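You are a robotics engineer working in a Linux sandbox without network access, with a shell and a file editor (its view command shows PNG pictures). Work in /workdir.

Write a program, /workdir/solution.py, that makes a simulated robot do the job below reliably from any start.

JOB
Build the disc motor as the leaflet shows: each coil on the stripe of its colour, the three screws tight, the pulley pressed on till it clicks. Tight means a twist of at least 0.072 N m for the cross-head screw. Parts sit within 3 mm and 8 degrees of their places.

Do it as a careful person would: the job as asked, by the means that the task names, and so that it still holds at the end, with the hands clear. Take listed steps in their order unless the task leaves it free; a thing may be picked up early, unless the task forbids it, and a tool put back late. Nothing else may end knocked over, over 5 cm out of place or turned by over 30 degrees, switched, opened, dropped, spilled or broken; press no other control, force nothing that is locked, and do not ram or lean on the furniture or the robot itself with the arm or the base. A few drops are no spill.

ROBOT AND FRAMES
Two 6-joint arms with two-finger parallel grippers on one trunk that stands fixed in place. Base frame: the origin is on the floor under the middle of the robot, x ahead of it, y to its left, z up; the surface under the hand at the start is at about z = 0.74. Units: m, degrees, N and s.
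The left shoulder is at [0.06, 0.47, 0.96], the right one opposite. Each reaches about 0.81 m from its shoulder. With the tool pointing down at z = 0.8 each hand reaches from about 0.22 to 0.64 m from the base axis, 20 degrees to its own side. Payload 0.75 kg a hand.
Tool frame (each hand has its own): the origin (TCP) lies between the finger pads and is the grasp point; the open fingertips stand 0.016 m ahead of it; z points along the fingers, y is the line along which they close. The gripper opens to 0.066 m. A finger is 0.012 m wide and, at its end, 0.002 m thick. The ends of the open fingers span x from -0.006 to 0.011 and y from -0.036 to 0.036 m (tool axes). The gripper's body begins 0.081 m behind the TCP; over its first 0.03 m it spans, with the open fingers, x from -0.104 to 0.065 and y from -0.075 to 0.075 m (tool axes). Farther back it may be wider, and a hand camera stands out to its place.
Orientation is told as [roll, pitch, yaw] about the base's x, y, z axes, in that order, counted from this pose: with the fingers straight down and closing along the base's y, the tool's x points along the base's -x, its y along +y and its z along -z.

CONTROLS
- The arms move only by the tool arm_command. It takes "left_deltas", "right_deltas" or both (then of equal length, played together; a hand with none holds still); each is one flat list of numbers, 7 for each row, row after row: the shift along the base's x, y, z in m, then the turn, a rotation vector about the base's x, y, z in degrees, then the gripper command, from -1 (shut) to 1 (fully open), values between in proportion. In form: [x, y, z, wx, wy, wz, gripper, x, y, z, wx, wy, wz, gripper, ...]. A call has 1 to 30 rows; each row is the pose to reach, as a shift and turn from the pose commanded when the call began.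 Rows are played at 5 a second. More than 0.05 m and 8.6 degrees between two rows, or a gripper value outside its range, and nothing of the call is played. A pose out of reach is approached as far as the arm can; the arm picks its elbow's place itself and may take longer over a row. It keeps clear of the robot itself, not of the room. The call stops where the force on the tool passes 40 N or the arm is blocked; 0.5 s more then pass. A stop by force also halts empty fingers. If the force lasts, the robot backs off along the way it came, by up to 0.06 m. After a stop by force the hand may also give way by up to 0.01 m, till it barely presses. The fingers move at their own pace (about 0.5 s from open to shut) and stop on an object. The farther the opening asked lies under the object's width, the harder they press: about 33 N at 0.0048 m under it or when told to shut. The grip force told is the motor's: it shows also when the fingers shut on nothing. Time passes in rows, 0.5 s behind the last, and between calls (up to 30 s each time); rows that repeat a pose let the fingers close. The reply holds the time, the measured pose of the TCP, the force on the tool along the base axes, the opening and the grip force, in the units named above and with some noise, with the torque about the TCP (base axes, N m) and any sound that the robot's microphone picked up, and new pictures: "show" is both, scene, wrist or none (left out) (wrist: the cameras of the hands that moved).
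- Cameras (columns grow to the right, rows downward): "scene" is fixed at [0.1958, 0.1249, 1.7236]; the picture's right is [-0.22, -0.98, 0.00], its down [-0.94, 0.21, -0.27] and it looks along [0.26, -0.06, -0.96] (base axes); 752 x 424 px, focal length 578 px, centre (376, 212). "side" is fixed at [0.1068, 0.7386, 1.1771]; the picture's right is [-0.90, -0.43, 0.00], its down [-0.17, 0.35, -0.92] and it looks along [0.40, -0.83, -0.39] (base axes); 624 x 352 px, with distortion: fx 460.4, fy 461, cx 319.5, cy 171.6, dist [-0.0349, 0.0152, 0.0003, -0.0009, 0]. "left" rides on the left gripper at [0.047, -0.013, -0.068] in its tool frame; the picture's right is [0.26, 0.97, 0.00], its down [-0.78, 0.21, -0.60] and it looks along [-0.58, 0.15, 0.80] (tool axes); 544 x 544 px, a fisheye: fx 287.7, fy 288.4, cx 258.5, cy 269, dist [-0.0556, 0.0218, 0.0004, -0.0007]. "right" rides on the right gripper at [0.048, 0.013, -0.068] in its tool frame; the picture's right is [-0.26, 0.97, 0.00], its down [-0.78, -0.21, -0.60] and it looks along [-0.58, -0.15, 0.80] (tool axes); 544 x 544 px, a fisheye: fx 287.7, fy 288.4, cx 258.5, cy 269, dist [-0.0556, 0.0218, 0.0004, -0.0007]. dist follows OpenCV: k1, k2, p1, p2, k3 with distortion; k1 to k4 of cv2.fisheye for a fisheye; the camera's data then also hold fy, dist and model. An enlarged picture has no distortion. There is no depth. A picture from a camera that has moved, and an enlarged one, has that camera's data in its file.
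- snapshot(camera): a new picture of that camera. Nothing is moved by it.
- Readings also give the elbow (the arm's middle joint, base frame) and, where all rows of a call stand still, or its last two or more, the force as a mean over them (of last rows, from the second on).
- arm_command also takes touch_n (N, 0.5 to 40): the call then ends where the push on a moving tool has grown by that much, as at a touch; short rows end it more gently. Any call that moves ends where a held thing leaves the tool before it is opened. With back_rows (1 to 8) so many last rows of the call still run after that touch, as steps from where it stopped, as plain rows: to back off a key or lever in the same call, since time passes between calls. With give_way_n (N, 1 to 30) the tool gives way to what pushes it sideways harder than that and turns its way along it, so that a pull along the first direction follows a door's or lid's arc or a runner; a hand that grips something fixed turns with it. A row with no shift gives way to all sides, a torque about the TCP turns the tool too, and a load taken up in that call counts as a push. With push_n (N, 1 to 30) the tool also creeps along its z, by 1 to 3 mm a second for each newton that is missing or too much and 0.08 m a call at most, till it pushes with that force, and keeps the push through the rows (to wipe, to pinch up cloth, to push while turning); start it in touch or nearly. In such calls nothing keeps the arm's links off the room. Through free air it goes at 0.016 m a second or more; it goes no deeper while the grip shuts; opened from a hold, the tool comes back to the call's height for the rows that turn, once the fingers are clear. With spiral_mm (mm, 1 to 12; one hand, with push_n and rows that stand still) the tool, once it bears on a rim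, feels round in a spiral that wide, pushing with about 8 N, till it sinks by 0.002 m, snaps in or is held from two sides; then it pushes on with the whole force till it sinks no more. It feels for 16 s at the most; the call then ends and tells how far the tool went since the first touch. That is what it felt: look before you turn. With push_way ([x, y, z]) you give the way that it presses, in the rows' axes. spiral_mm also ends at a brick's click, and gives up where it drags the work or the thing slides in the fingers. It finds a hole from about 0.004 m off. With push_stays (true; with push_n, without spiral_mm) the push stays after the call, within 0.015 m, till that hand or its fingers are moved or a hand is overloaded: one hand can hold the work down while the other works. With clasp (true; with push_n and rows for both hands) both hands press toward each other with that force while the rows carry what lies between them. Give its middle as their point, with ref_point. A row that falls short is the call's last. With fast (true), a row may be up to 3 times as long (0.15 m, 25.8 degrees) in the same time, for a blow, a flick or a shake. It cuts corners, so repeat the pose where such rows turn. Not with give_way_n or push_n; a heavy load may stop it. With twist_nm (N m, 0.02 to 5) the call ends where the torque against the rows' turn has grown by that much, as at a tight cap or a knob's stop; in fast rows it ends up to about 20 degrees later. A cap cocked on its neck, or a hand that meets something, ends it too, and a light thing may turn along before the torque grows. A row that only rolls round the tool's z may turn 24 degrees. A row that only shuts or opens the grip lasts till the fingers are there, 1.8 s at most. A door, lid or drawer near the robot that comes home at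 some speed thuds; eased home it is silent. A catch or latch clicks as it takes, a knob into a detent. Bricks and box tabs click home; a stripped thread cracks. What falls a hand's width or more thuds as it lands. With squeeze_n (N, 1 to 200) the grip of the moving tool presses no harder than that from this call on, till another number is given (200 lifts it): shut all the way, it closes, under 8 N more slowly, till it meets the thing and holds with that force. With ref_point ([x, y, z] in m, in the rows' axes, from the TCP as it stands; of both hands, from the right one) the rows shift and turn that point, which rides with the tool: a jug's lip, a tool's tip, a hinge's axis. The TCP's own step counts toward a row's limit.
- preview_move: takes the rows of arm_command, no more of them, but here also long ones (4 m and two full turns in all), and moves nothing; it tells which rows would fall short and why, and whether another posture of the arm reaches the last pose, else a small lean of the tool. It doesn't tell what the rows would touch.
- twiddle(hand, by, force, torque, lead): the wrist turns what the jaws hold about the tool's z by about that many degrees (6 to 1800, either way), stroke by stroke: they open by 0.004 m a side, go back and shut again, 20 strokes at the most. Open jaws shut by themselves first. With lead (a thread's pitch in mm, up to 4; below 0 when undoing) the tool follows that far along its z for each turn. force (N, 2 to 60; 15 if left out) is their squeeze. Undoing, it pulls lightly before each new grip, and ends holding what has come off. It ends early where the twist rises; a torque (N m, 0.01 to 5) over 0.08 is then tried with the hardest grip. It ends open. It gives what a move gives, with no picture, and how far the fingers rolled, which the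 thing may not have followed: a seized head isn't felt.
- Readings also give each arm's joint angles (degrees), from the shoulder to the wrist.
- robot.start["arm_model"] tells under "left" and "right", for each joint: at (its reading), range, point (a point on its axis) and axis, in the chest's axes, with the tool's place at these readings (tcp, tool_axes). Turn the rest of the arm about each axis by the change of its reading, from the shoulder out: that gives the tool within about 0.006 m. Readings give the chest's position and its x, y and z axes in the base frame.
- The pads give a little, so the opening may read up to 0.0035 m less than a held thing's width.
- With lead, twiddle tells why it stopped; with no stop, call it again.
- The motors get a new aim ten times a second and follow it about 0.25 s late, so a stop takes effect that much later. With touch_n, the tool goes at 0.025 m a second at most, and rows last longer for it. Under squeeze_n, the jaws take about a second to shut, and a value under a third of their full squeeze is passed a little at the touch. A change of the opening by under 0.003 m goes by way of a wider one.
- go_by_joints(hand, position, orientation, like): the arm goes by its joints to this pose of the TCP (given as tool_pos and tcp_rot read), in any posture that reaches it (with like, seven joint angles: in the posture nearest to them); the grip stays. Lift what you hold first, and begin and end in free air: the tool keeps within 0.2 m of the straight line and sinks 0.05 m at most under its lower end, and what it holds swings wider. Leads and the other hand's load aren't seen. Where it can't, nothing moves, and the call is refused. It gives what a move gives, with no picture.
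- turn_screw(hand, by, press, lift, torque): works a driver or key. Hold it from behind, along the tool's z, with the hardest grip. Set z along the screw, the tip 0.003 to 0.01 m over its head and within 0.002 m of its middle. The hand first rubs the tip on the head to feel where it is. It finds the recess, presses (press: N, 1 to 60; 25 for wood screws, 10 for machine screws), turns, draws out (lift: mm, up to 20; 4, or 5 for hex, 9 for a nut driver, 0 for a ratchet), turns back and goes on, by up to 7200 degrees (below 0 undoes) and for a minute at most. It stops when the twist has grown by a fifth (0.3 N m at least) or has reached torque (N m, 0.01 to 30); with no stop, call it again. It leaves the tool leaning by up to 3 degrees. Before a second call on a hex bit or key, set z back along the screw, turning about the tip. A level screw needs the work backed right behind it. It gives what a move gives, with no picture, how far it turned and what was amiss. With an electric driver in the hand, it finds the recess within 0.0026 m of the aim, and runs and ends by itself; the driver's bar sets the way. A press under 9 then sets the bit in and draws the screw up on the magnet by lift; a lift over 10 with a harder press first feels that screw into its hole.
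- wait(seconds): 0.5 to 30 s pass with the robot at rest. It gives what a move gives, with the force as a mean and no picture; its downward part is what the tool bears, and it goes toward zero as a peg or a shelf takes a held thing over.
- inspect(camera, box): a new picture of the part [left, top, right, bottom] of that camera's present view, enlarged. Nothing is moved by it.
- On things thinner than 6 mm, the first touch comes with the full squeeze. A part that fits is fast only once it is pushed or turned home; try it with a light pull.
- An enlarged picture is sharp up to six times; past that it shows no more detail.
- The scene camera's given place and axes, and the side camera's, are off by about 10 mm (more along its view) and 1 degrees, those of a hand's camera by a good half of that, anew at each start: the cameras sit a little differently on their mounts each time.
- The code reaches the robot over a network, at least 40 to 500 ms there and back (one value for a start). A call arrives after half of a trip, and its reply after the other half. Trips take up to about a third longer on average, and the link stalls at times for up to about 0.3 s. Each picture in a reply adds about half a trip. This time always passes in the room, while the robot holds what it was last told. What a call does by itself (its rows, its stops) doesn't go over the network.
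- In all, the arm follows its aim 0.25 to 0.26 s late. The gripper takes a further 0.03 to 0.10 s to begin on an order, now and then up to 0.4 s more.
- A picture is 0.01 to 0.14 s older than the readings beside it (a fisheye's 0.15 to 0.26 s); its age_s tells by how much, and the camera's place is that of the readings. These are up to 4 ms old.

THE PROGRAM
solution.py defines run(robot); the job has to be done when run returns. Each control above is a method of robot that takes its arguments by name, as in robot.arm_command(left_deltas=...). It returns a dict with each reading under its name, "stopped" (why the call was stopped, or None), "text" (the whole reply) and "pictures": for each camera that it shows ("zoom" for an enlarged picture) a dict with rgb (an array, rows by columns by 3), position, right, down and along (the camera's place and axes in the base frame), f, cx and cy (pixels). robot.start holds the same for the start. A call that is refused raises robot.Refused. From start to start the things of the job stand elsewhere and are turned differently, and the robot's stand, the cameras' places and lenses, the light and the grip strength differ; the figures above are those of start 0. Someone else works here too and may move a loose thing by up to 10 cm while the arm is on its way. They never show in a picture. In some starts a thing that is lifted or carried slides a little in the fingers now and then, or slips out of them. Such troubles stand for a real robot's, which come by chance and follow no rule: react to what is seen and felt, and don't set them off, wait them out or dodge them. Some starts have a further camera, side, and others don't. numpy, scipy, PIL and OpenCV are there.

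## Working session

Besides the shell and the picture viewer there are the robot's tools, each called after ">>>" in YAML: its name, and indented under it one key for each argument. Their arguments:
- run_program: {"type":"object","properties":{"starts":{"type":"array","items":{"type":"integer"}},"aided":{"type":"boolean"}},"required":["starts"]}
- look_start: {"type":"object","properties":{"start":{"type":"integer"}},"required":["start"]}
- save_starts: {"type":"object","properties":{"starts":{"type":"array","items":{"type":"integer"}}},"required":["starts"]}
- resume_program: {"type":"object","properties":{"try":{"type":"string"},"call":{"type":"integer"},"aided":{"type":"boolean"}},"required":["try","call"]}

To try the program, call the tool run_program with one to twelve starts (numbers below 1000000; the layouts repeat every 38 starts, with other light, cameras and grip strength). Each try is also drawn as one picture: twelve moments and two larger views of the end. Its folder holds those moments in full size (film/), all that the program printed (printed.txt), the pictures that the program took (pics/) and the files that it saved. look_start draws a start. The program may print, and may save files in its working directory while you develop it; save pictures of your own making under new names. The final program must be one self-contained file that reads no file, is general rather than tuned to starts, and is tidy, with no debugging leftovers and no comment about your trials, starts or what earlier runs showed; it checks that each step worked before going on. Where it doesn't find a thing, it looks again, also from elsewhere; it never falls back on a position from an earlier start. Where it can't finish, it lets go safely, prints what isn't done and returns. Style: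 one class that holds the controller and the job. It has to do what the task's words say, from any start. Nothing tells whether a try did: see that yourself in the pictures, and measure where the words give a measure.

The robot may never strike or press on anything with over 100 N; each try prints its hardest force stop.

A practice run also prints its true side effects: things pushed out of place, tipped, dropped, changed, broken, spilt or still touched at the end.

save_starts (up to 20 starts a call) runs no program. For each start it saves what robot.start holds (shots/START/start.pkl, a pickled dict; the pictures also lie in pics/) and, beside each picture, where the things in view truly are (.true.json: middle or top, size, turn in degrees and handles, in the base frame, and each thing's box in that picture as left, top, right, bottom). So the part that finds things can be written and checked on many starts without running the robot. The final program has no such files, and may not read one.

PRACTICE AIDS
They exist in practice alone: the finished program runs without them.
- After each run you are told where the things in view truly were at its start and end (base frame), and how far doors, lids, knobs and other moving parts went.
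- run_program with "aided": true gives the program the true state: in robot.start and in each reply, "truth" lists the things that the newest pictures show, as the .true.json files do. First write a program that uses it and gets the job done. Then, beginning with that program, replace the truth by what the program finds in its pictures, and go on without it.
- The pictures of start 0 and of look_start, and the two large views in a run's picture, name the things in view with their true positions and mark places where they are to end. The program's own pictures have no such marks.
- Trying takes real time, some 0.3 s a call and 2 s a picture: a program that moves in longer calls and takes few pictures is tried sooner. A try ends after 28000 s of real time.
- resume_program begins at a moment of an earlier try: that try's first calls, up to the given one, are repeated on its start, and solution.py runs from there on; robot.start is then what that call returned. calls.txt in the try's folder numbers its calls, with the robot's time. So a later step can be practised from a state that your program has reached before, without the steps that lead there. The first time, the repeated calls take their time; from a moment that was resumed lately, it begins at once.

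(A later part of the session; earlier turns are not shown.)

```bash
cd /workdir && cat src/b_view* src/e_room*
```

```text
# ---------------------------------------------------------------------------------------------------- pictures

ANY, RED, YELLOW, BLUE, ORANGE, BRASS, DARK, WIRE, PLAIN, GREEN = range(10)


def make_view(picture, white):
    """A picture with its lens, the told place of its camera and the believed one. White is the board's colour."""
    u, _, vt = np.linalg.svd(np.c_[picture["right"], picture["down"], picture["along"]])
    told = pose(u @ vt, np.array(picture["position"]) * 1000)
    rgb = np.array(picture["rgb"], np.float32)
    return Record(rgb=cv2.GaussianBlur(rgb, (0, 0), 0.8), told=told, at=told, white=white, screens=np.zeros((0, 3, 3)),
                  focal=np.array([picture["f"], picture.get("fy", picture["f"])], float),
                  centre=np.array([picture["cx"], picture["cy"]], float) - 0.5, size=np.array(rgb.shape[1::-1]),
                  fisheye=picture.get("model") == "fisheye", dist=np.r_[picture.get("dist", []), np.zeros(4)][:4])


def view_with(view, **changes):
    return Record(**{**vars(view), **changes})


def bend(view, r):
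    k, square = view.dist, r * r
    return r * (1 + square * (k[0] + square * (k[1] + square * (k[2] + square * k[3])))) if view.fisheye else r


def project(view, points):
    c = (np.asarray(points, float) - view.at[:3, 3]) @ view.at[:3, :3]
    side = np.maximum(np.hypot(c[..., 0], c[..., 1]), 1e-9)
    r = np.arctan2(side, c[..., 2]) if view.fisheye else side / np.maximum(c[..., 2], 1e-3)
    return c[..., :2] * (bend(view, np.minimum(r, 1.8)) / side)[..., None] * view.focal + view.centre


def rays(view, pixels):
    q = (np.asarray(pixels, float) - view.centre) / view.focal
    r = seen = np.maximum(np.linalg.norm(q, axis=-1), 1e-9)
    for _ in range(5):
        r = r * seen / bend(view, r)
    theta = r if view.fisheye else np.arctan(r)
    return np.concatenate([q * (np.sin(theta) / seen)[..., None], np.cos(theta)[..., None]], -1) @ view.at[:3, :3].T


def on_level(view, pixels, z):
    d = rays(view, pixels)
    return view.at[:3, 3] + d * ((z - view.at[2, 3]) / np.minimum(d[..., 2], -1e-3))[..., None]


def in_frame(view, pixels, margin=4):
    inside = np.all((pixels >= margin) & (pixels <= view.size - 1 - margin), axis=-1)
    if view.fisheye:
        inside &= np.linalg.norm(pixels - view.centre, axis=-1) < view.focal[0] - margin
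    return inside


def sample(image, pixels):
    """The image's values at a two-dimensional array of pixels."""
    return cv2.remap(image, np.asarray(pixels, np.float32), None, cv2.INTER_LINEAR, borderMode=cv2.BORDER_REPLICATE)


def suits(rgb, paint):
    """How well colours (1 is the board's grey) suit a paint, from 0 to 1."""
    r, g, b = rgb[..., 0], rgb[..., 1], rgb[..., 2]
    top = np.maximum(np.maximum(r, g), b) + 0.05
    if paint == RED:
        return ramp((r - g) / top, 0.2, 0.42) * ramp((g - b) / top, 0.22, 0.1)
    if paint == YELLOW:
        return ramp((g - b) / top, 0.15, 0.4) * ramp(g / (r + 0.02), 0.62, 0.72) * ramp(r / (g + 0.02), 0.8, 0.95)
    if paint == BLUE:
        return ramp((b - g) / top, 0.12, 0.3) * ramp((b - r) / top, 0.2, 0.4)
    if paint == ORANGE:
        return ramp((r - g) / top, 0.22, 0.36) * ramp((g - b) / top, 0.12, 0.22)
    if paint == BRASS:
        return ramp((g - b) / top, 0.15, 0.35)
    if paint == DARK:
        return ramp(top, 0.95, 0.65) * ramp((g - r) / top, 0.45, 0.25)
    if paint == WIRE:
        return ramp((g - b) / top, 0.05, 0.2) * ramp((r - g) / top, 0.05, 0.22)
    if paint == PLAIN:
        return ramp((top - np.minimum(np.minimum(r, g), b)) / top, 0.42, 0.25)
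    if paint == GREEN:
        return ramp((g - r) / top, 0.3, 0.5) * ramp((b - r) / top, 0.2, 0.4) * ramp((b - g) / top, 0.25, 0.1)
    return np.ones_like(r)


# ---------------------------------------------------------------------------------------------------- shapes


def ring(radius, z, n=32, at=(0, 0), half=(99, 99)):
    """Points on a level circle, cut off by a rectangle of the given half sizes."""
    a = np.arange(n) * 2 * np.pi / n
    way = np.c_[np.cos(a), np.sin(a)]
    reach = np.minimum(radius, (np.array(half) / np.maximum(abs(way), 1e-9)).min(1))
    return np.c_[at[:2] + reach[:, None] * way, np.full(n, float(z))]


def oblong(x0, x1, y0, y1, z):
    return np.array([[x0, y0, z], [x1, y0, z], [x1, y1, z], [x0, y1, z]], float)


def surface(faces=(), paint=ANY):
    """A shape: painted triangles, and edges with the normals and paints of the faces on their two sides."""
    faces = np.reshape(faces, (-1, 3, 3))
    faces = faces[np.linalg.norm(np.cross(faces[:, 1] - faces[:, 0], faces[:, 2] - faces[:, 0]), axis=1) > 1e-6]
    return Record(faces=faces, paint=np.full(len(faces), paint), ends=np.zeros((0, 2, 3)), normals=np.zeros((0, 2, 3)),
                  sides=np.zeros((0, 2), int), sharp=np.zeros(0, bool))


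def edges(a, b, normals, sides, sharp):
    keep, out = np.linalg.norm(a - b, axis=1) > 1e-6, surface()
    out.ends, out.normals = np.stack([a, b], 1)[keep], np.stack(normals, 1)[keep]
    out.sides, out.sharp = np.tile(sides, (keep.sum(), 1)), np.broadcast_to(sharp, keep.shape)[keep]
    return out


def joined(*shapes):
    return Record(**{key: np.concatenate([getattr(s, key) for s in shapes]) for key in vars(shapes[0])})


def placed(shape, t):
    return Record(**{**vars(shape), "faces": apply(t, shape.faces), "ends": apply(t, shape.ends),
                     "normals": shape.normals @ t[:3, :3].T})


def loft(rings, paints, quiet=()):
    """Rings run anticlockwise, from the underside round the outside to the top; quiet ones show only in outline."""
    v = np.array(rings, float)
    w = np.roll(v, -1, axis=1)
    normal = unit(np.cross(w[1:] - v[:-1], v[1:] - w[:-1]))
    paints, pieces = np.broadcast_to(paints, len(v) - 1), []
    for k, paint in enumerate(paints):
        pieces.append(surface([np.stack([v[k], w[k], w[k + 1]], 1), np.stack([v[k], w[k + 1], v[k + 1]], 1)], paint))
        before = np.roll(normal[k], 1, axis=0)
        crease = (before * normal[k]).sum(1)
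        if crease.min() < 0.99999:
            pieces.append(edges(v[k], v[k + 1], (before, normal[k]), (paint, paint), crease < 0.5))
    for k in range(len(v)):
        lo, hi = max(k - 1, 0), min(k, len(v) - 2)
        pieces.append(edges(v[k], w[k], (normal[hi], normal[lo]), (paints[hi], paints[lo]), k not in quiet))
    return joined(*pieces)


def lathe(profile, paints, n=32, at=(0, 0), quiet=(0,)):
    return loft([ring(r, z, n, at) for r, z in profile], paints, quiet)


def block(x0, x1, y0, y1, z0, z1, paint=ANY):
    x, y = (x0 + x1) / 2, (y0 + y1) / 2
    return loft([oblong(x, x, y, y, z0), oblong(x0, x1, y0, y1, z0), oblong(x0, x1, y0, y1, z1), oblong(x, x, y, y, z1)],
                paint)


def mark(v, paint, around):
    """A flat four-cornered mark on a surface that faces up."""
    up = np.tile(UP, (4, 1))
    return joined(surface([v[[0, 1, 2]], v[[0, 2, 3]]], paint), edges(v, np.roll(v, -1, 0), (up, up), (paint, around), True))


def outline(shape, eye, step):
    """Points about a step apart on the edges that an eye may see, as edge numbers and shares of their length."""
    sight = unit(eye - shape.ends.mean(1))
    facing = np.einsum("ikj,ij->ik", shape.normals, sight)
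    used = np.flatnonzero((facing[:, 0] * facing[:, 1] < 0) | (shape.sharp & (facing.min(1) > 0.08)))
    length = np.linalg.norm(np.cross(shape.ends[used, 1] - shape.ends[used, 0], sight[used]), axis=1)
    run = np.r_[0, np.cumsum(length)]
    marks = np.arange(step / 2, run[-1], step)
    k = np.searchsorted(run, marks) - 1
    return used[k], (marks - run[k]) / length[k]


def cast(faces, eye, ways):
    """For each ray from the eye, the distance to the first face that it meets, and that face's number."""
    a, b, c = (faces[:, k] - eye for k in range(3))
    normal = np.cross(b - a, c - a)
    level = (a * normal).sum(1)
    front = np.flatnonzero(level < 0)
    a, b, c, normal, level = a[front], b[front], c[front], normal[front], level[front]
    inside = np.ones((len(ways), len(front)), bool)
    for p, q in ((a, b), (b, c), (c, a)):
        inside &= ways.astype(np.float32) @ unit(np.cross(p, q)).T.astype(np.float32) <= 1e-7
    i, j = np.nonzero(inside)
    reach = level[j] / np.minimum((ways[i] * normal[j]).sum(1), -1e-12)
    order = np.argsort(-reach)
    far, hit = np.full(len(ways), np.inf), np.zeros(len(ways), int)
    far[i[order]], hit[i[order]] = reach[order], front[j[order]]
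    return far, hit


def unhidden(faces, eye, points):
    far = np.linalg.norm(points - eye, axis=1)
    return cast(faces, eye, (points - eye) / far[:, None])[0] > far - 0.6


# ---------------------------------------------------------------------------------------------------- fitting


def trace(shape, at, view, search, count):
    """Points on the edges of a shape as a view should show them, each with the steps in colour found across it."""
    eye = apply(inv(at), view.at[:3, 3])
    edge, share = outline(shape, eye, 0.5)
    along = shape.ends[edge, 1] - shape.ends[edge, 0]
    local = shape.ends[edge, 0] + share[:, None] * along
    pixels = project(view, apply(at, local))
    keep = np.flatnonzero(in_frame(view, pixels))
    keep = keep[np.linspace(0, len(keep) - 1, min(len(keep), int(1.6 * count))).astype(int)]
    keep = keep[unhidden(np.r_[shape.faces, apply(inv(at), view.screens)], eye, local[keep])]
    if len(keep) < 8:
        return None
    edge, local, pixels = edge[keep], local[keep], pixels[keep]
    along = unit(project(view, apply(at, local + 0.05 * unit(along[keep]))) - pixels)
    across = np.c_[along[:, 1], -along[:, 0]]
    steps = np.arange(-search - 4, search + 5)
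    grid = pixels[:, None] + steps[None, :, None] * across[:, None]
    profile = sum(sample(view.rgb, grid + k * along[:, None]) for k in (-1.5, 0, 1.5)) / 3
    slope = (profile[:, 2:] - profile[:, :-2]) / np.sqrt((profile[:, 1:-1].mean(2, keepdims=True) + 25) / 125)
    grey = slope.mean(2)
    step = np.sqrt(grey ** 2 + 2 * ((slope - grey[..., None]) ** 2).mean(2))
    left, mid, right = step[:, 2:-4], step[:, 3:-3], step[:, 4:-2]
    peak = (mid >= left) & (mid > right)
    found = steps[4:-4] + np.where(peak, 0.5 * (left - right) / np.minimum(left - 2 * mid + right, -1e-6), 0)
    strength = np.where(peak, mid ** 2 / (mid ** 2 + 64), 0)
    sides = np.where(np.einsum("ikj,ij->ik", shape.normals[edge], eye - local) > 0, shape.sides[edge], ANY)
    odds = np.ones_like(strength)
    for k, part in enumerate((profile[:, 7:-1], profile[:, 1:-7])):
        for paint in set(sides[:, k]) - {ANY}:
            odds[sides[:, k] == paint] *= suits(part[sides[:, k] == paint] / view.white, paint)
    return Record(view=view, edge=edge, share=share[keep], local=local, pixels=pixels, across=across, found=found,
                  search=search, strength=strength * (0.15 + 0.85 * odds))


def pulls(traced, at, spread):
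    """How strongly each step in colour draws its point when the shape is at this pose, and how far off it is."""
    moved = ((project(traced.view, apply(at, traced.local)) - traced.pixels) * traced.across).sum(1)
    miss = traced.found - moved[:, None]
    return traced.strength * np.exp(-0.5 * (miss / spread) ** 2), miss


def slopes(traced, at):
    points = apply(at, traced.local)
    moved = project(traced.view, points + 0.01 * np.r_[np.zeros((1, 3)), np.eye(3)][:, None])
    d = ((moved[1:] - moved[0]) * traced.across).sum(2).T * 100
    return np.c_[d, np.cross(points - at[:3, 3], d)]


def fit(shape, guess, views, firm, searches, count=200, prior=None):
    """The pose at which a shape's edges lie on those in the views, held by a prior. Searches tells, pass by pass,
    how many mm from the guess they are looked for."""
    at, prior = guess, guess if prior is None else prior
    for search in searches:
        traces = [trace(shape, at, view, int(np.clip(search * view.focal[0] / np.linalg.norm(at[:3, 3] - view.at[:3, 3]), 3, 60)),
                        count) for view in views]
        traces = [t for t in traces if t]
        if not traces:
            return Record(at=guess, score=0.0, count=0, info=np.zeros((6, 6)))
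        rates = [slopes(t, at) for t in traces]
        for share in np.geomspace(1 / 2, 1 / 7, 6):
            info, push = np.zeros((6, 6)), np.zeros(6)
            for traced, rate in zip(traces, rates):
                spread = max(0.8, traced.search * share)
                pull, miss = pulls(traced, at, spread)
                total = pull.sum(1)
                weighted = rate.T / (total + 0.15) * min(1.0, 120 / len(total)) / spread ** 2
                info += weighted * total @ rate
                push += weighted @ (pull * miss).sum(1)
            at = nudge(at, np.linalg.solve(info + firm, push + firm @ offset(prior, at)))
    support = np.concatenate([pulls(t, at, max(1.0, t.search / 7))[0].max(1) for t in traces])
    return Record(at=at, score=support.mean(), count=len(support), info=info)


def likeness(shape, at, view):
    """How well the colours in a view suit a shape's paints inside its outline, and stop there."""
    pixels = project(view, apply(at, shape.faces[:, 0]))
    middle, half = (pixels.max(0) + pixels.min(0)) / 2, np.ptp(pixels, axis=0) * 0.6
    pixels = middle + half * grid_of(np.linspace(-1, 1, 20), np.linspace(-1, 1, 20), 0)[..., :2]
    rgb, ways = sample(view.rgb, pixels).reshape(-1, 3) / view.white, rays(view, pixels).reshape(-1, 3)
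    far, hit = cast(apply(at, shape.faces), view.at[:3, 3], ways)
    seen = cast(view.screens, view.at[:3, 3], ways)[0] >= np.minimum(far, np.linalg.norm(at[:3, 3] - view.at[:3, 3]))
    good, count = 0.0, 10.0
    for paint in set(shape.paint) - {ANY}:
        inside, suited = seen & np.isfinite(far) & (shape.paint[hit] == paint), suits(rgb, paint)
        good += suited[inside].sum()
        count += inside.sum() + suited[seen & np.isinf(far)].sum() * (paint not in (PLAIN, DARK))
    return good / count


def best_fit(shape, guesses, views, firm, searches, count=200, merit=None):
    """Fits many guesses roughly, and fewer and fewer of them more finely. Firm may be a function of the guess, and merit
    gives a fit its score where the edges alone shouldn't."""
    tries = [Record(prior=guess, at=guess, firm=firm(guess) if callable(firm) else firm) for guess in guesses]
    for search in searches:
        rough = count if search == searches[-1] else count // 2
        for one in tries:
            vars(one).update(vars(fit(shape, one.at, views, one.firm, (search,), rough, one.prior)))
            one.score = merit(one) if merit and views else one.score
        tries = sorted(tries, key=lambda one: -one.score)[:max(2, len(tries) // 2)]
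    return tries[0]
# ---------------------------------------------------------------------------------------------------- clearance


def hull(points):
    """A convex solid: its corners and the planes of its faces."""
    found = ConvexHull(points)
    return Record(corners=np.asarray(points, float)[found.vertices], planes=np.unique(found.equations.round(4), axis=0))


def dots(shape, step):
    """Points about a step apart on those faces of a shape that don't look down."""
    a, b, c = shape.faces.transpose(1, 0, 2)
    normal = np.cross(b - a, c - a)
    area = np.linalg.norm(normal, axis=1) / 2 * (unit(normal)[:, 2] > -0.9)
    chance = np.random.default_rng(0)
    k = chance.choice(len(area), int(6 * area.sum() / step ** 2), p=area / area.sum())
    u, v = np.sort(chance.random((2, len(k), 1)), axis=0)
    points = np.r_[a, a[k] * u + b[k] * (v - u) + c[k] * (1 - v)]
    return points[np.unique(np.round(points / step), axis=0, return_index=True)[1]]


def box(x0, x1, y0, y1, z0, z1):
    return np.r_[oblong(x0, x1, y0, y1, z0), oblong(x0, x1, y0, y1, z1)]


FINGER_END = hull(np.r_[oblong(-1.5, 8.5, 0, 1.8, 16.1), oblong(-17.5, 17.3, 4.5, 21.7, -28)])
FINGER_ROOT = hull(np.r_[oblong(-17.5, 17.3, 4.5, 21.7, -28), oblong(-26, 31, 6, 31, -48), oblong(-38, 30, 8, 32, -84)])
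BODY = [hull(box(*sizes)) for sizes in ((-36, 36, -76, 76, -200, -81), (30, 68, -32, 32, -105, -56),
                                        (-106, -30, -36, 36, -160, -92))]


def distance(solid, points):
    """About how far the nearest of the points is from a convex solid; below zero, inside it."""
    return (points @ solid.planes[:, :3].T + solid.planes[:, 3]).max(1).min(initial=99.0)


def clearance(base, obstacles, tool, gap, load=None):
    """How near the fingertips, and how near the rest of the hand or its load, come to the obstacles or the ground."""
    near = apply(inv(tool), obstacles[np.abs(obstacles - tool[:3, 3]).max(1) < 200])
    folded = np.c_[near[:, 0], np.abs(near[:, 1]) - gap / 2, near[:, 2]]

    def above(corners):
        points = apply(tool, corners)
        return (points[:, 2] - ground(base, points, 1.0)).min()

    def finger(solid):
        corners = solid.corners + (0, gap / 2, 0)
        return min(distance(solid, folded), above(np.r_[corners, corners * (1, -1, 1)]))

    rest = [finger(FINGER_ROOT)] + [min(distance(s, near), above(s.corners)) for s in BODY + ([load] if load else [])]
    return finger(FINGER_END), min(rest)


def cheapest(options, extra, patience):
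    """The option that costs least once an extra, which is slow to reckon, is added; the likeliest are tried first."""
    best = Record(cost=math.inf)
    for option in sorted(options, key=lambda option: option.cost)[:patience]:
        if option.cost >= best.cost:
            break
        cost = option.cost + extra(option)
        if cost < best.cost:
            best = Record(**{**vars(option), "cost": cost})
    return best
```

```bash
cd /workdir && cat src/e_set* src/f_find*
```

```text
# ---------------------------------------------------------------------------------------------------- the parts


FLIP = pose(turn(X, 180))


def make_grip(way, point, width, depth, cost=0.0):
    """The fingers close on a point of a part, along its y turned by way, and their tips reach that deep past it. A point
    under the part's middle is taken from below."""
    down = FINGERS_DOWN if point[2] > 0 else np.eye(3)
    return Record(at=pose(turn(UP, way) @ down, point), width=width, depth=depth, cost=cost)


def end_grips(height, width, *depths):
    return [make_grip(0, (0, 0, side * height), width, depth, k) for side in (1, -1) for k, depth in enumerate(depths)]


def holding(grip, pitch, slant=0):
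    """The tool's pose in the part's frame, pitched about the line along which the fingers close. The part comes round
    from a slant of that line as they shut."""
    return grip.at @ pose(turn(X, slant) @ turn(Y, pitch)) @ pose(None, UP * grip.depth - TIP)


def make_kind(name, shape, paint, grips, **traits):
    """A kind of part. It fits its place again after a turn by period (0: by any angle) and, if it flips, upside down.
    It shows as a blob of some radius at one of some heights, in its homes or loose; it may lean, lie, and be spun in ways
    that look different. Let go at a tilt of up to rights, it falls upright."""
    corners = shape.faces.reshape(-1, 3)
    usual = dict(period=0, flips=False, lies=False, lean=28, spins=(0,), heights=(9,), homes=(), sure=0.42, pitches=60, rights=33)
    return Record(name=name, shape=shape, paint=paint, grips=grips, dots=dots(shape, 2.5), foot=corners[:, 2].min(),
                  hull=hull(np.unique(corners.round(2), axis=0)), top=corners[:, 2].max(),
                  radius=np.linalg.norm(corners, axis=1).max(), **{**usual, **traits})


COIL_GRIPS = [make_grip(way, (0, 0, height), width, 8, cost) for height in (8.6, -8.6)
              for way, width, cost in ((0, 23.8, 0), (90, 26, 0.3), (50, 27.9, 1.5), (130, 27.9, 1.5))]
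COILS = {paint: make_kind(name + " coil", coil_shape(paint), paint, COIL_GRIPS, period=180, lies=True, spins=(0, 45, 90, 135),
                          blob=13, heights=(12,)) for paint, name in ((RED, "red"), (YELLOW, "yellow"), (BLUE, "blue"))}
BEARING = make_kind("bearing", bearing_shape(), ANY, end_grips(2.5, 30, 2.5, 1), flips=True, lean=18, blob=15,
                    homes=[spun(0, (x, 115, 12)) for x in (-65, -125)], pitches=45)
SLEEVE = make_kind("sleeve", sleeve_shape(), BRASS, end_grips(1.5, 18, 3.5), flips=True, lies=True, blob=9)
PULLEY = make_kind("pulley", pulley_shape(), ORANGE, end_grips(6.5, 32, 7), flips=True, lies=True, blob=16, heights=(13,))
SCREW = make_kind("screw", screw_shape(), ANY, [make_grip(0, (0, 0, 7.6), 9.2, 3), make_grip(0, (0, 0, 7.6), 9.2, 1.2, 1),
                                                make_grip(0, (0, 0, -6), 5, 3, 3)],
                  lies=True, lean=60, blob=6, heights=(4, 16), pitches=85, rights=3)
ROTOR = make_kind("rotor", rotor_shape(), DARK, [make_grip(0, (0, 0, 44), 7.6, 6)], lean=24, spins=(0, 22), blob=50,
                  heights=(31,), homes=[spun(0, (-90, 214.5, 38))], pitches=55, rights=3)
PLATE = make_kind("plate", plate_shape(), ANY, [make_grip(way, (38, 0, 2.7), 15.8, 4) for way in (0, 180)], period=120, lean=7,
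                  spins=range(0, 120, 20), blob=30, heights=(7,), homes=[spun(0, (25, -190, 14))], sure=0.3, pitches=45, rights=8)
KIT = [ROTOR, PLATE, BEARING, BEARING, PULLEY, *COILS.values(), *COILS.values(), SLEEVE, SCREW, SCREW, SCREW]


def make_slot(name, kind, seat, entry, until, hover=12):
    """A part's place in the base's frame. The part enters it entry higher, is brought to hover over that, and may be let
    go until higher than its place."""
    return Record(name=name, kind=kind, seat=seat, entry=entry, until=until, hover=hover, thing=None, fast=False)


def leaflet_steps(stripes):
    """The places of the parts, step by step."""
    return [[make_slot("the lower bearing", BEARING, spun(0, UP * 11.5), 5, 3)],
            [make_slot("the %s at %d degrees" % (COILS[paint].name, way), COILS[paint], spun(way + 90, polar(38, way, 21.3)), 18.3, 5)
             for way, paint in zip(CORES, stripes)],
            [make_slot("the rotor", ROTOR, spun(0, UP * 38.3), 9, 2)],
            [make_slot("the sleeve", SLEEVE, spun(0, UP * 56.2), 41.6, 12)],
            [make_slot("the plate", PLATE, spun(0, UP * 60), 3, 1, 33)],
            [make_slot("the screw at %d degrees" % way, SCREW, spun(0, polar(64, way, 60)), 15.9, 9) for way in POSTS],
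            [make_slot("the upper bearing", BEARING, spun(0, UP * 67.5), 28.3, 5)],
            [make_slot("the pulley", PULLEY, spun(0, UP * 83.5), 15.8, 3)]]


def right_way_up(kind, at, up=UP):
    return at @ FLIP if kind.flips and at[:3, 2] @ up < 0 else at


def turns(kind):
    return range(0, 360, kind.period or 15)


def lined_up(kind, seat, at):
    """Of the poses in which a part fits a seat, the one that is turned least from its present pose."""
    local = inv(seat) @ at
    yaw = heading(swing(local[:3, 2], UP) @ local[:3, 0])
    return seat @ spun(yaw - wrap(yaw, kind.period) if kind.period else yaw)


def resting(base, kind, rot, point):
    """The pose, with these axes and over this point, in which a part touches the board or the table."""
    corners = kind.hull.corners @ rot.T + (point[0], point[1], 0)
    return pose(rot, (point[0], point[1], (ground(base, corners) - corners[:, 2]).max()))


def flattened(at):
    """The nearest pose in which a part stands or lies flat."""
    axis = at[:3, 2]
    return pose(swing(axis, axis * (UP if abs(axis[2]) > 0.7 else (1, 1, 0))) @ at[:3, :3], at[:3, 3])


def settled(base, kind, at):
    """The pose that a part falls into when it is let go on the ground."""
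    return resting(base, kind, flattened(right_way_up(kind, at))[:3, :3], at[:3, 3])


def misfit(kind, at, seat):
    """How high a part is over its seat, how far beside it, and by how many degrees it is turned from it."""
    d = offset(at, lined_up(kind, seat, at))
    return d[2], math.hypot(d[0], d[1]), math.degrees(np.linalg.norm(d[3:]))


# ---------------------------------------------------------------------------------------------------- finding


def hidden_pixels(view, faces):
    mask = np.zeros(view.rgb.shape[:2], np.uint8)
    sizes = np.linalg.norm(faces - np.roll(faces, 1, 1), axis=2).max(1)
    for some, n in ((faces[sizes <= 30], 1), (faces[sizes > 30], 6)):
        share = np.arange(n)[:, None, None, None] / n
        rims = project(view, some * (1 - share) + np.roll(some, -1, 1) * share)
        for rim in rims.transpose(1, 2, 0, 3).reshape(-1, 3 * n, 2).round().astype(np.int32):
            cv2.fillPoly(mask, [rim], 255)
    return cv2.dilate(mask, np.ones((5, 5), np.uint8))


def shown(view, points):
    """The pixels of an array of points, and whether they are in plain sight."""
    pixels = project(view, points)
    return pixels, in_frame(view, pixels) & (sample(hidden_pixels(view, view.screens), pixels) == 0)


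def votes(views, measure, points):
    """The mean, over the views that show them, of a measure of the picture at an array of points."""
    total, weight = 0.0, 0.15
    for view in views:
        pixels, seen = shown(view, points)
        near = seen * np.minimum(250 / np.linalg.norm(points - view.at[:3, 3], axis=-1), 1.3) ** 2
        total, weight = total + near * sample(measure(view).astype(np.float32), pixels), weight + near
    return total / weight


def painted(*paints):
    return lambda view: np.max([suits(view.rgb / view.white, paint) for paint in paints], axis=0)


def rough_white(view):
    rgb = view.rgb[::4, ::4].reshape(-1, 3)
    return np.percentile(rgb[(rgb.min(1) > 0.55 * rgb.max(1)) & (rgb.max(1) > 60)], 35, axis=0)


def find_base(view):
    """Looks for the star of six stripes, and fits the base there."""
    x, y, k = np.arange(150, 800, 3.0), np.arange(-550, 550, 3.0), np.arange(-30, 31) * 3.0
    vivid = votes([view], painted(RED, YELLOW, BLUE), grid_of(x, y, BOARD + 12))
    radius, way = np.hypot(k[:, None], k[None]), np.degrees(np.arctan2(k[None], k[:, None]))
    peaks = []
    for yaw in (0, 15, -30, -15):
        stripe = (abs(np.radians(wrap(way - yaw - 30, 60))) * radius < 8) & (radius > 30) & (radius < 72)
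        match = cv2.filter2D(vivid, -1, stripe / stripe.sum() - (radius < 90) / (radius < 90).sum())
        for _ in range(2):
            i, j = np.unravel_index(match.argmax(), match.shape)
            peaks.append((match[i, j], x[i], y[j], yaw))
            cv2.circle(match, (int(j), int(i)), 12, 0, -1)
    guesses = [spun(yaw + more, (x, y, BOARD)) for _, x, y, yaw in sorted(peaks)[-4:] for more in (0, 60)]
    found = best_fit(base_shape(), guesses, [view], firmness(20, 5), (24, 14, 8, 4, 2), 300)
    x0, x1, y0, y1 = BOARD_EDGES
    inside = grid_of(np.linspace(x0, x1, 12), np.linspace(y0, y1, 24), 0)

    def greenness(at):
        return suits(sample(view.rgb, project(view, apply(at, inside))) / view.white, GREEN).mean()

    found.at = min((found.at @ spun(way) for way in POSTS), key=greenness)
    return found


def board_white(views, base):
    x0, x1, y0, y1 = BOARD_EDGES
    grid, colours = grid_of(np.arange(x0 + 10, x1 - 10, 8), np.arange(y0 + 10, y1 - 10, 8), 0), []
    for view in views:
        pixels, seen = shown(view, apply(base, grid))
        colours.append(sample(view.rgb, pixels)[seen & (np.linalg.norm(grid, axis=-1) > 90)])
    return np.median(np.concatenate(colours), axis=0)


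def read_stripes(views, base):
    """The colour of the stripe under each core."""
    points = np.array([apply(base @ spun(way), grid_of(np.arange(48, 70, 3), np.arange(-5, 6, 5), 12)).reshape(-1, 3)
                       for way in CORES])
    return tuple(np.array(list(COILS))[np.argmax([votes(views, painted(paint), points).mean(1) for paint in COILS], axis=0)])


def find_leaflet(views, base):
    """The middle of the leaflet's foot: the near edge of the big patch beyond the board that isn't table."""
    x, y = np.arange(BOARD_EDGES[1] + 4, 300, 2.0), np.arange(-450, 450, 2.0)
    patch = votes(views, lambda view: 1 - painted(GREEN)(view), apply(base, grid_of(x, y, TABLE - BOARD))) > 0.55
    patch = cv2.morphologyEx(patch.astype(np.uint8), cv2.MORPH_OPEN, np.ones((21, 21), np.uint8))
    y, foot = y[patch.any(0)], x[patch.argmax(0)[patch.any(0)]]
    if len(y) < 100:
        return None
    on = abs(y - np.median(y)) < 150
    for tolerance in (15, 6, 6):
        line = np.polyfit(y[on], foot[on], 1)
        on = abs(np.polyval(line, y) - foot) < tolerance
    middle = (y[on].min() + y[on].max()) / 2
    return base @ spun(-math.degrees(math.atan(line[0])), (np.polyval(line, middle), middle, TABLE - BOARD))


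def evidence(kind):
    """A measure of how much each pixel of a view looks like a part of this kind."""
    def dark_spots(view):
        light, green = view.rgb[..., 1], painted(GREEN)(view)
        disc = cv2.getStructuringElement(cv2.MORPH_ELLIPSE, (21, 21))
        darker = ramp(1 - light / (cv2.morphologyEx(light, cv2.MORPH_CLOSE, disc) + 1), 0.12, 0.4)
        return np.maximum(darker * (1 - green), cv2.morphologyEx(green, cv2.MORPH_BLACKHAT, disc))

    def edginess(view):
        grey = np.log(view.rgb[..., 0] + view.rgb[..., 1] + 30)
        return ramp(cv2.morphologyEx(grey, cv2.MORPH_GRADIENT, np.ones((5, 5), np.uint8)), 0.08, 0.3)

    def wound(view):
        flange = painted(kind.paint)(view)
        return np.maximum(flange, painted(WIRE)(view) * cv2.dilate(flange, np.ones((19, 19), np.uint8)))

    return dark_spots if kind is SCREW else edginess if kind.paint == ANY else wound if kind.paint in COILS else painted(kind.paint)


def spots(views, base, kind, count, known):
    """The places, clear of the known faces, where the views best agree that something looks like a part of this kind."""
    corner, size, measure = np.array([-230, -440]), kind.blob, evidence(kind)
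    points = apply(base, grid_of(np.arange(corner[0], 290, 2), np.arange(corner[1], 500, 2), 0))
    points[..., 2] = ground(base, points)
    layers = [votes(views, measure, points + UP * height) for height in kind.heights]
    weight, out = np.max([cv2.GaussianBlur(layer, (0, 0), size / 3.3) - cv2.GaussianBlur(layer, (0, 0), size * 0.7)
                          for layer in layers], axis=0), []
    if kind.paint == ANY:
        for face in ((apply(inv(base), known)[..., :2] - corner) / 2).round().astype(np.int32):
            cv2.polylines(cv2.fillPoly(weight, [face[:, ::-1].copy()], 0), [face[:, ::-1].copy()], True, 0, 4)
    least = max(0.03, 0.25 * weight.max())
    while len(out) < count and weight.max() > least:
        i, j = np.unravel_index(weight.argmax(), weight.shape)
        out.append(points[i, j])
        cv2.circle(weight, (int(j), int(i)), int(size * 0.85), 0, -1)
    return out


def attitudes(kind):
    """The ways in which a part may be turned when it rests somewhere: upright, leaning, lying or upside down."""
    leans = [(0, 0)] + [(kind.lean, way) for way in range(0, 360, 60)]
    if kind.lies:
        leans += [(82.5, way) for way in range(0, 360, 30)] if kind is SCREW else [(90, way) for way in range(0, 180, 30)]
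    leans += [(180, 0)] * (kind is SCREW or kind is PLATE)
    return [turn(polar(1, way), tilt) @ turn(UP, spin) for tilt, way in leans for spin in kind.spins[::1 + (tilt == 90)]]


def best_views(views, point, count):
    """The nearest views that show a point, from different sides as far as possible."""
    left = [view for view in views if in_frame(view, project(view, point), 14) and unhidden(view.screens, view.at[:3, 3], point[None])[0]]
    chosen = []
    while left and len(chosen) < count:
        def merit(view):
            apart = min([angle(view.at[:3, 3] - point, other.at[:3, 3] - point) for other in chosen] + [25])
            return view.focal[0] / np.linalg.norm(view.at[:3, 3] - point) * (apart + 15)
        chosen.append(left.pop(int(np.argmax([merit(view) for view in left]))))
    return chosen


def near_view(view, point, radius):
    """The view with only those screens that may hide something within a radius of a point."""
    sight = point - view.at[:3, 3]
    corners = view.screens - view.at[:3, 3]
    middle, size = corners.mean(1), np.linalg.norm(corners - corners.mean(1, keepdims=True), axis=2).max(1, initial=0)
    return view_with(view, screens=view.screens[np.linalg.norm(np.cross(middle, unit(sight)), axis=1) < radius + size])


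def strip_support(at, views):
    """How well the views bear out that a coil has its pale strip on top, along its x, and nothing like it below."""
    support, weight = 0.0, 0.3
    for view, side in product(views, (1, -1)):
        facing = unit(view.at[:3, 3] - at[:3, 3]) @ at[:3, 2] * side
        points = apply(at, grid_of(np.array([-8.5, 0, 8.5]), np.array([-8.5, 0, 8.5]), 9.3 * side)).reshape(9, 3)[[1, 7, 3, 5]]
        if facing > 0.2 and unhidden(view.screens, view.at[:3, 3], points).all():
            rgb = sample(view.rgb, project(view, points[None]))[0] / view.white
            vivid = np.ptp(rgb, axis=1) / (rgb.max(1) + 0.05)
            paler = 1 - vivid[:2].sum() / (vivid[2:].sum() + 0.02)
            support += facing * (min(paler, 0.4) - 0.15 if side > 0 else 0.15 - min(abs(paler), 0.4))
            weight += facing
    return support / weight


def rests_flat(at):
    return abs(at[2, 2]) > 0.99999 or abs(at[2, 2]) < 1e-4


def recognise(views, kind, guesses, reach, older=()):
    """The pose, within reach of one of the guesses, in which a part of this kind best explains the views. A guess that
    stands or lies flat keeps its height and its tilt, and is the likelier for it."""
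    views = [near_view(view, np.mean([guess[:3, 3] for guess in guesses], axis=0), kind.radius + 20) for view in views]

    def firm(at):
        if not rests_flat(at):
            return firmness(reach + 1, 15)
        if abs(at[2, 2]) > 0.5:
            return firmness((reach + 1, reach + 1, 0.6), (0.25, 0.25, 15))
        return firmness((reach + 1, reach + 1, 0.6), (15, 0.25, 15), np.c_[at[:3, 2], np.cross(UP, at[:3, 2]), UP])

    def merit(one):
        colours = one.score if kind.paint == ANY else np.mean([likeness(kind.shape, one.at, view) for view in views])
        return (one.score + colours) / 2 - 0.05 * (not rests_flat(one.prior))

    found = best_fit(kind.shape, guesses, views, firm, np.geomspace(1.3 * reach + 1.5, 1.5, 6), 160, merit)
    if kind.paint in COILS and found.score > kind.sure:
        at = flattened(found.at) if rests_flat(found.prior) else found.at
        ways = [best_fit(kind.shape, [at @ pose(turn(X, flip) @ turn(UP, spin))], views, firm, (2.5, 1.5), 120, merit)
                for flip in (0, 180) for spin in (0, 90)]
        found = max(ways, key=lambda way: way.score + strip_support(way.at, views + list(older)))
    found.at = right_way_up(kind, flattened(found.at) if rests_flat(found.prior) else found.at)
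    return found


def find_parts(views, base, kind, count, known, taken):
    """Up to count poses of parts of a kind: in their holders, or wherever the views show one. Known are the faces of all
    else that stands about, and taken the poses of the parts of this kind that are accounted for."""
    finds, masked = [], [view_with(view, screens=np.r_[view.screens, known]) for view in views]
    places = [[base @ home @ spun(spin) for spin in kind.spins] for home in kind.homes]
    for stage in range(2):
        finds += [recognise(best_views(masked, guesses[0][:3, 3] + UP * min(kind.top, 8), 3), kind, guesses, min(kind.blob / 2, 12))
                  for guesses in places]
        poses = []
        for found in sorted(finds, key=lambda found: -found.score):
            if found.score > kind.sure and all(np.linalg.norm(found.at[:3, 3] - at[:3, 3]) > 1.3 * kind.blob for at in poses + taken):
                poses.append(found.at)
        if len(poses) >= count or stage:
            return poses[:count]
        places = [[resting(base, kind, rot, point) for rot in attitudes(kind)] for point in spots(masked, base, kind, 2 * count + 1, known)]


def cross_angle(view, at):
    """By how many degrees, of 90, the cross in a screw's head is turned in the room."""
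    points = np.array([ring(radius, 9.2, 48) for radius in (1.6, 2.0, 2.4)]) @ swing(UP, at[:3, 2]).T + at[:3, 3]
    shade = np.log(sample(view.rgb, project(view, points)).mean((0, 2)) + 5)
    return -np.angle(np.fft.fft(shade)[4], deg=True) / 4
```

```bash
cd /workdir && cat src/n_look* src/o_plan*
```

```text
    # ------------------------------------------------------------------------------------------------ looking

    def look(self, arm, point=None, radius=None):
        """A picture from the hand's camera; with a point, one enlarged to that radius around it."""
        if point is None:
            picture = self.call("snapshot", camera=arm.hand)["pictures"][arm.hand]
        else:
            whole = make_view(self.robot.start["pictures"][arm.hand], 1)
            whole.at = tool_of(arm) @ true_camera(arm)
            half = int(np.clip(whole.focal[0] * radius / np.linalg.norm(point - whole.at[:3, 3]), 46, 170))
            u, v = np.clip(project(whole, point), half, whole.size - half).astype(int).tolist()
            picture = self.call("inspect", camera=arm.hand, box=[u - half, v - half, u + half, v + half])["pictures"]["zoom"]
        view = make_view(picture, arm.white)
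        read = shifted(arm.read, view.told[:3, 3] - apply(arm.read, arm.camera[:3, 3]))
        view.arm, view.q, view.gap, view.lens = arm, joints(arm, read), arm.gap, inv(read @ arm.camera) @ view.told
        return register(arm, view)

    def viewpoint(self, arm, point, distance, taste):
        """A pose from which the hand's camera has a point in plain sight, the best by taste(tool, joints)."""
        sight = true_camera(arm)[:3, 3] + unit((-0.22, -0.004 * arm.camera[1, 3], 1)) * distance
        options = []
        for aside, tilt, spin in product((0, -35, 35), range(-10, 70, 10), range(-150, 180, 30)):
            rot = tool_axes(heading(point - arm.shoulder) + aside, tilt, spin)
            tool = pose(rot, point - rot @ sight)
            q = joints_for(arm, tool)
            if freedom(q) > 5:
                options.append((strain(q) / 2 + taste(tool, q), tool))
        obstacles = self.obstacles([arm.held])
        for _, tool in sorted(options, key=lambda option: option[0]):
            if self.room(arm, tool, obstacles, OPEN) > 18:
                return tool
        return None

    def sight_fingers(self, arm, view):
        found = fit(finger_shape(view.gap), view.tool, [view_with(view, screens=np.zeros((0, 3, 3)))], firmness(8, 1),
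                    (3, 1.5, 0.8) if any(s.q is None for s in arm.sightings) else (12, 7, 4, 2, 0.8), 300)
        if found.score > 0.45:
            arm.sightings.append(sighting(view, found, np.eye(4), firmness(0.3, 0.4)))
        return found

    def sight_base(self, arm, view, guess=None):
        """Fits the base and its board in a view, and learns the arm's errors from that."""
        shape, firm = base_shape(self.stripes), firmness(15, 4)
        found = fit(shape, self.base if guess is None else guess, [view], firm, (18, 9, 4, 2), 300)
        if found.score < 0.55 and span(view.at[:3, 3], self.base[:3, 3]) < 260:
            other = find_base(view)
            near = span(other.at[:3, 3], self.base[:3, 3]) < 60 and angle(other.at[:3, 0], self.base[:3, 0]) < 15
            found = other if near and other.score > found.score else found
        arm.sightings = [s for s in arm.sightings if s.q is not view.q]
        self.note('base', arm.hand, found.score, found.count, offset(found.at, self.base) * DEG)
        if found.score > 0.45 and found.count > 120:
            found = fit(joined(shape, board_shape()), found.at, [view], firm, (4, 1.5), 900)
            arm.sightings.append(sighting(view, found, self.base, firmness(0.3, 0.15), view.q))
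        calibrate(arm)

    def furnish(self, shape, step):
        """Takes note of something that stays where it is."""
        self.furniture, self.fixed = np.r_[self.furniture, shape.faces], np.r_[self.fixed, dots(shape, step)]

    def find_board(self):
        for x, y, tilt in ((330, 170, 5), (400, 260, 10), (300, 130, 15)):
            views = []
            for arm in self.arms:
                self.travel(arm, pose(tool_axes(0, tilt), (x, y * np.sign(arm.shoulder[1]), 1010)), OPEN)
            for arm in self.arms:
                view = self.look(arm)
                arm.white = view.white = rough_white(view)
                self.sight_fingers(arm, view)
                calibrate(arm)
                views.append(register(arm, view))
            finds = [find_base(view) for view in views]
            best = max(finds, key=lambda found: found.score * min(1, found.count / 250))
            if best.score > 0.4:
                self.base = spun(heading(best.at[:3, 0]), (*best.at[:2, 3], BOARD))
                self.furnish(placed(joined(base_shape(), fixtures_shape()), self.base), 3)
                for view, found in zip(views, finds):
                    near = found.score > 0.4 and span(found.at[:3, 3], best.at[:3, 3]) < 60
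                    self.sight_base(view.arm, view, found.at if near else None)
                return views
        raise RuntimeError("the motor's base is nowhere to be seen")

    def glance(self, arm, point, distance, spin=None, opening=OPEN):
        """Goes to take a picture of the place round a point, from above and with the wrist spun so if it can."""
        def taste(tool, q):
            spun_off = angle(tool[:3, 0], -X) / 40 if spin is None else (np.degrees(q[5]) - spin) / 25
            return (angle(tool[:3, 2], -UP) / 25) ** 2 + spun_off ** 2
        tool = self.viewpoint(arm, point, distance, taste)
        if tool is None:
            return []
        self.take_turn(arm)
        self.travel(arm, tool, opening)
        return [self.look(arm)]

    def rounds(self, arm):
        """The points that an arm looks at to see its half of the table."""
        side = np.sign(arm.shoulder[1])
        return [self.base[:3, 3] + (x, side * y, 0) for x, y in ((110, 90), (-120, 90), (-120, 280), (110, 280))]

    def survey(self):
        """Calibrates both arms on the base, and takes pictures of all that lies on and around the board."""
        for arm in self.arms:
            self.take_over(arm)
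        views = self.find_board()
        for arm in self.arms[::-1]:
            stops = [(self.base[:3, 3], 210, spin, opening) for spin, opening in ((-100, 30), (20, 10), (110, OPEN))]
            for k, stop in enumerate(stops + [(point, 270) for point in self.rounds(arm)]):
                for view in self.glance(arm, *stop):
                    if k < len(stops):
                        self.sight_fingers(arm, view)
                    self.sight_base(arm, view)
                    views.append(view)
            own = [register(arm, view) for view in views if view.arm is arm]
            arm.white = board_white(own, self.base)
            for view in own:
                self.sight_base(arm, register(arm, view))
        return [register(view.arm, view) for view in views]

    def take_stock(self, views):
        """Reads the stripes, and finds the leaflet and the parts."""
        self.stripes = read_stripes(views, self.base)
        self.steps = leaflet_steps(self.stripes)
        leaflet = find_leaflet(views, self.base)
        if leaflet is not None:
            self.furnish(placed(leaflet_shape(), leaflet), 7)
        for thing in self.things:
            self.locate(thing.kind, views)

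    def known_faces(self, without=None):
        parts = [apply(t.at, t.kind.shape.faces) for t in self.things if t.at is not None and t is not without]
        return np.concatenate([self.furniture] + parts)

    def locate(self, kind, views, doubted=()):
        """Finds missing parts of a kind in these views, but not at the doubted poses; tells if there were any."""
        missing = [t for t in self.things if t.kind is kind and t.at is None]
        taken = [t.at for t in self.things if t.kind is kind and t.at is not None] + list(doubted)
        poses = find_parts(views, self.base, kind, len(missing), self.known_faces(), taken) if missing else []
        for thing, at in zip(missing, poses):
            thing.at, thing.views = at, best_views(views, at[:3, 3], 4)
            self.note('found', kind.name, (inv(self.base) @ at)[:3, 3].round(), at[:3, 2])
        return bool(poses)

    def lose(self, thing, near):
        thing.at, thing.last = None, near[:3, 3]

    def search(self, thing):
        """Looks for a part round the place where it was last, and then all over the table, from other sides each time."""
        self.searches += 1
        views, turned = [], (0, 70, -70)[self.searches % 3]
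        doubted = [at for at in self.misses if sum(span(at[:3, 3], other[:3, 3]) < 10 for other in self.misses) > 1]
        tours = [[(arm, point, turned) for point in self.rounds(arm)] for arm in self.arms]
        if thing.last is not None:
            arm, point = min(self.arms, key=lambda arm: span(arm.shoulder, thing.last)), np.r_[thing.last[:2], BOARD]
            tours.insert(0, [(arm, point, turned / 2 + spin) for spin in (-70, 70)])
        for tour in tours:
            for arm, point, spin in tour:
                views += self.glance(arm, point, 270, spin)
            if self.locate(thing.kind, views, doubted):
                return
        self.misses = []
        raise RuntimeError("a %s is nowhere to be seen" % thing.kind.name)


    # ------------------------------------------------------------------------------------------------ planning

    def effort(self, arm, tool):
        if tool[2, 2] > -0.3:
            return math.inf
        q = joints_for(arm, tool)
        return strain(q) + (angle(tool[:3, 2], -UP) / 30) ** 2 if freedom(q) > 0 else math.inf

    def crowding(self, tool, gap, obstacles):
        """What it costs that the hand comes near to things at a pose and on its way there."""
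        near = clearance(self.base, obstacles, tool, gap)
        if near[0] > -0.5 and near[1] > 2:
            near = np.minimum(near, clearance(self.base, obstacles, tool @ pose(None, -UP * 15), gap))
        if near[0] <= -0.5 or near[1] <= 2:
            return math.inf
        return (max(0, 3.5 - near[0]) / 1.5) ** 2 + (max(0, 12 - near[1]) / 4) ** 2

    def seatings(self, slots):
        """Gives the ways in which an arm can take a part, held so, to one of these slots."""
        def endings(arm, hold):
            ends = [Record(slot=slot, seat=self.base @ slot.seat @ spun(way)) for slot in slots for way in turns(slot.kind)]
            for end in ends:
                end.tool = shifted(end.seat, UP * end.slot.until) @ inv(hold)
                end.cost = self.effort(arm, end.tool)
            return ends
        return endings

    def reach(self, arm, point, tilt):
        rot = tool_axes(heading(point - arm.shoulder), tilt)
        return self.effort(arm, pose(rot, point - rot @ TIP))

    def free_spots(self, thing, seat, arm):
        """Places with room to set a thing down, and what it costs for this arm to take it on from there to a seat."""
        kind, obstacles = thing.kind, self.obstacles([thing])
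        points = apply(self.base, grid_of(np.arange(-145, 100, 20), np.arange(-380, 400, 20), 0)).reshape(-1, 3)
        points[:, 2] = ground(self.base, points)
        foot = 20 if kind is ROTOR else kind.radius
        room = np.minimum(*(cKDTree(some[:, :2]).query(points[:, :2])[0] - size
                            for some, size in ((obstacles, foot), (obstacles[obstacles[:, 2] > BOARD + 15], kind.radius))))
        free = (room > 14) & (abs(off_board(self.base, points)) > foot + 8)
        seated = {tilt: self.reach(arm, seat + UP * kind.top, tilt) for tilt in (5, 15, 25, 35)}
        spots = [Record(point=point, cost=min(self.reach(arm, point + UP * kind.top * 1.5, tilt) / 2 + min(cost, 12)
                                              for tilt, cost in seated.items()) + (max(0, 40 - spare) / 15) ** 2)
                 for point, spare in zip(points[free], room[free])]
        return [spot for spot in spots if spot.cost < 30 and span(spot.point, thing.at[:3, 3]) > 30]

    def stagings(self, thing, slots, taker):
        """Gives the ways in which an arm can set a part, held so, down where and how the taker can go on with it: upright,
        or lying with its top towards the taker."""
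        kind, tables = thing.kind, {}
        spots = self.free_spots(thing, apply(self.base, slots[0].seat[:3, 3]), taker)
        rots = np.array([tool_axes(way, tilt) for way in range(0, 360, 15) for tilt in range(-50, 55, 5)])
        for arm in self.arms:
            tables[arm.hand] = chosen = []
            for spot in sorted(spots, key=lambda spot: spot.cost + min(self.reach(arm, spot.point + UP * kind.top * 1.5, t) for t in (10, 30))):
                if len(chosen) < 5 and all(span(spot.point, other.point) > 50 for other, _ in chosen):
                    chosen.append((spot, np.array([self.effort(arm, pose(rot, spot.point + UP * (kind.top + 15))) for rot in rots])))

        def endings(arm, hold):
            axes, ends = rots @ hold[:3, 2], []
            tilts = np.degrees(np.arccos(np.clip(abs(axes[:, 2]) if kind.flips else axes[:, 2], -1, 1)))
            for spot, efforts in tables[arm.hand]:
                towards = axes @ unit((taker.shoulder - spot.point) * (1, 1, 0))
                lying = 11 + 6 * (1 - (abs(towards) if kind.flips else towards)) + ((tilts - 90) / 12) ** 2
                outlook = np.where(tilts <= kind.rights, (tilts / 24) ** 2, np.where(kind.lies & (abs(tilts - 90) < 20), lying, np.inf))
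                costs = spot.cost + efforts / 2 + outlook
                for k in np.argsort(costs)[:6]:
                    seat = resting(self.base, kind, rots[k] @ hold[:3, :3], spot.point)
                    ends.append(Record(slot=None, seat=seat, tool=shifted(seat, UP) @ inv(hold), cost=costs[k], onward=spot.cost))
            return ends
        return endings

    def ending(self, ends, gap, obstacles):
        return cheapest(ends, lambda end: self.crowding(end.tool, gap + 5, obstacles), 14)

    def plan(self, thing, endings, pitches, slants=(0,), without=None):
        """The best way to take a thing up and bring it to one of the endings, if there is any."""
        kind, obstacles, options = thing.kind, self.obstacles([thing, without]), []
        for arm, grip, pitch in product(self.arms, kind.grips, range(-pitches, pitches + 1, 5)):
            tools = [thing.at @ spun(way) @ holding(grip, pitch, slant) for way in turns(kind) for slant in slants]
            takes = [Record(cost=effort / 2 + (14 - play) / 8, tool=tool, opening=grip.width + play + slants[0] / 5)
                     for tool, effort in ((tool, self.effort(arm, tool)) for tool in tools) if effort < 40 for play in (14, 8)]
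            if takes:
                hold = right_way_up(kind, inv(holding(grip, pitch)), -UP)
                ends = endings(arm, hold)
                least = min(take.cost for take in takes) + min([end.cost for end in ends] + [math.inf])
                options.append(Record(cost=least + min(abs(pitch) / 40, 1.6) ** 2 + grip.cost, least=least, arm=arm, grip=grip,
                                      hold=hold, takes=takes, ends=ends, endings=endings, thing=thing))

        def extra(option):
            option.take = cheapest(option.takes, lambda take: self.crowding(take.tool, take.opening, obstacles), 14)
            if option.take.cost == math.inf:
                return math.inf
            option.end = self.ending(option.ends, option.grip.width, obstacles)
            return option.take.cost + option.end.cost - option.least
        return cheapest(options, extra, 150)

    def relay(self, thing, slots, taker, slants):
        """The best way to bring a thing to a free spot, with the cost of the way on from there."""
        kind = thing.kind
        plan = self.plan(thing, self.stagings(thing, slots, taker), 120 if kind.lies else kind.pitches, slants)
        if plan.cost < math.inf:
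            there = Record(kind=kind, at=settled(self.base, kind, plan.end.seat))
            onward = self.plan(there, self.seatings(slots), kind.pitches, without=thing).cost
            plan.cost += min(onward, 25 + plan.end.onward) - plan.end.onward + 2 + 6 * thing.relays + 20 * (kind.rights < 10)
        return plan

    def best_plan(self, thing, slots):
        """Straight to its slot where that is easy, else by way of a free spot; with a slanted grip if nothing else will do."""
        for slants in ((0,), (14, -14), (26, -26)):
            plan = self.plan(thing, self.seatings(slots), thing.kind.pitches, slants)
            if plan.cost > 7:
                plan = min([plan] + [self.relay(thing, slots, arm, slants) for arm in self.arms], key=lambda plan: plan.cost)
            if plan.cost < math.inf:
                break
        return plan
```

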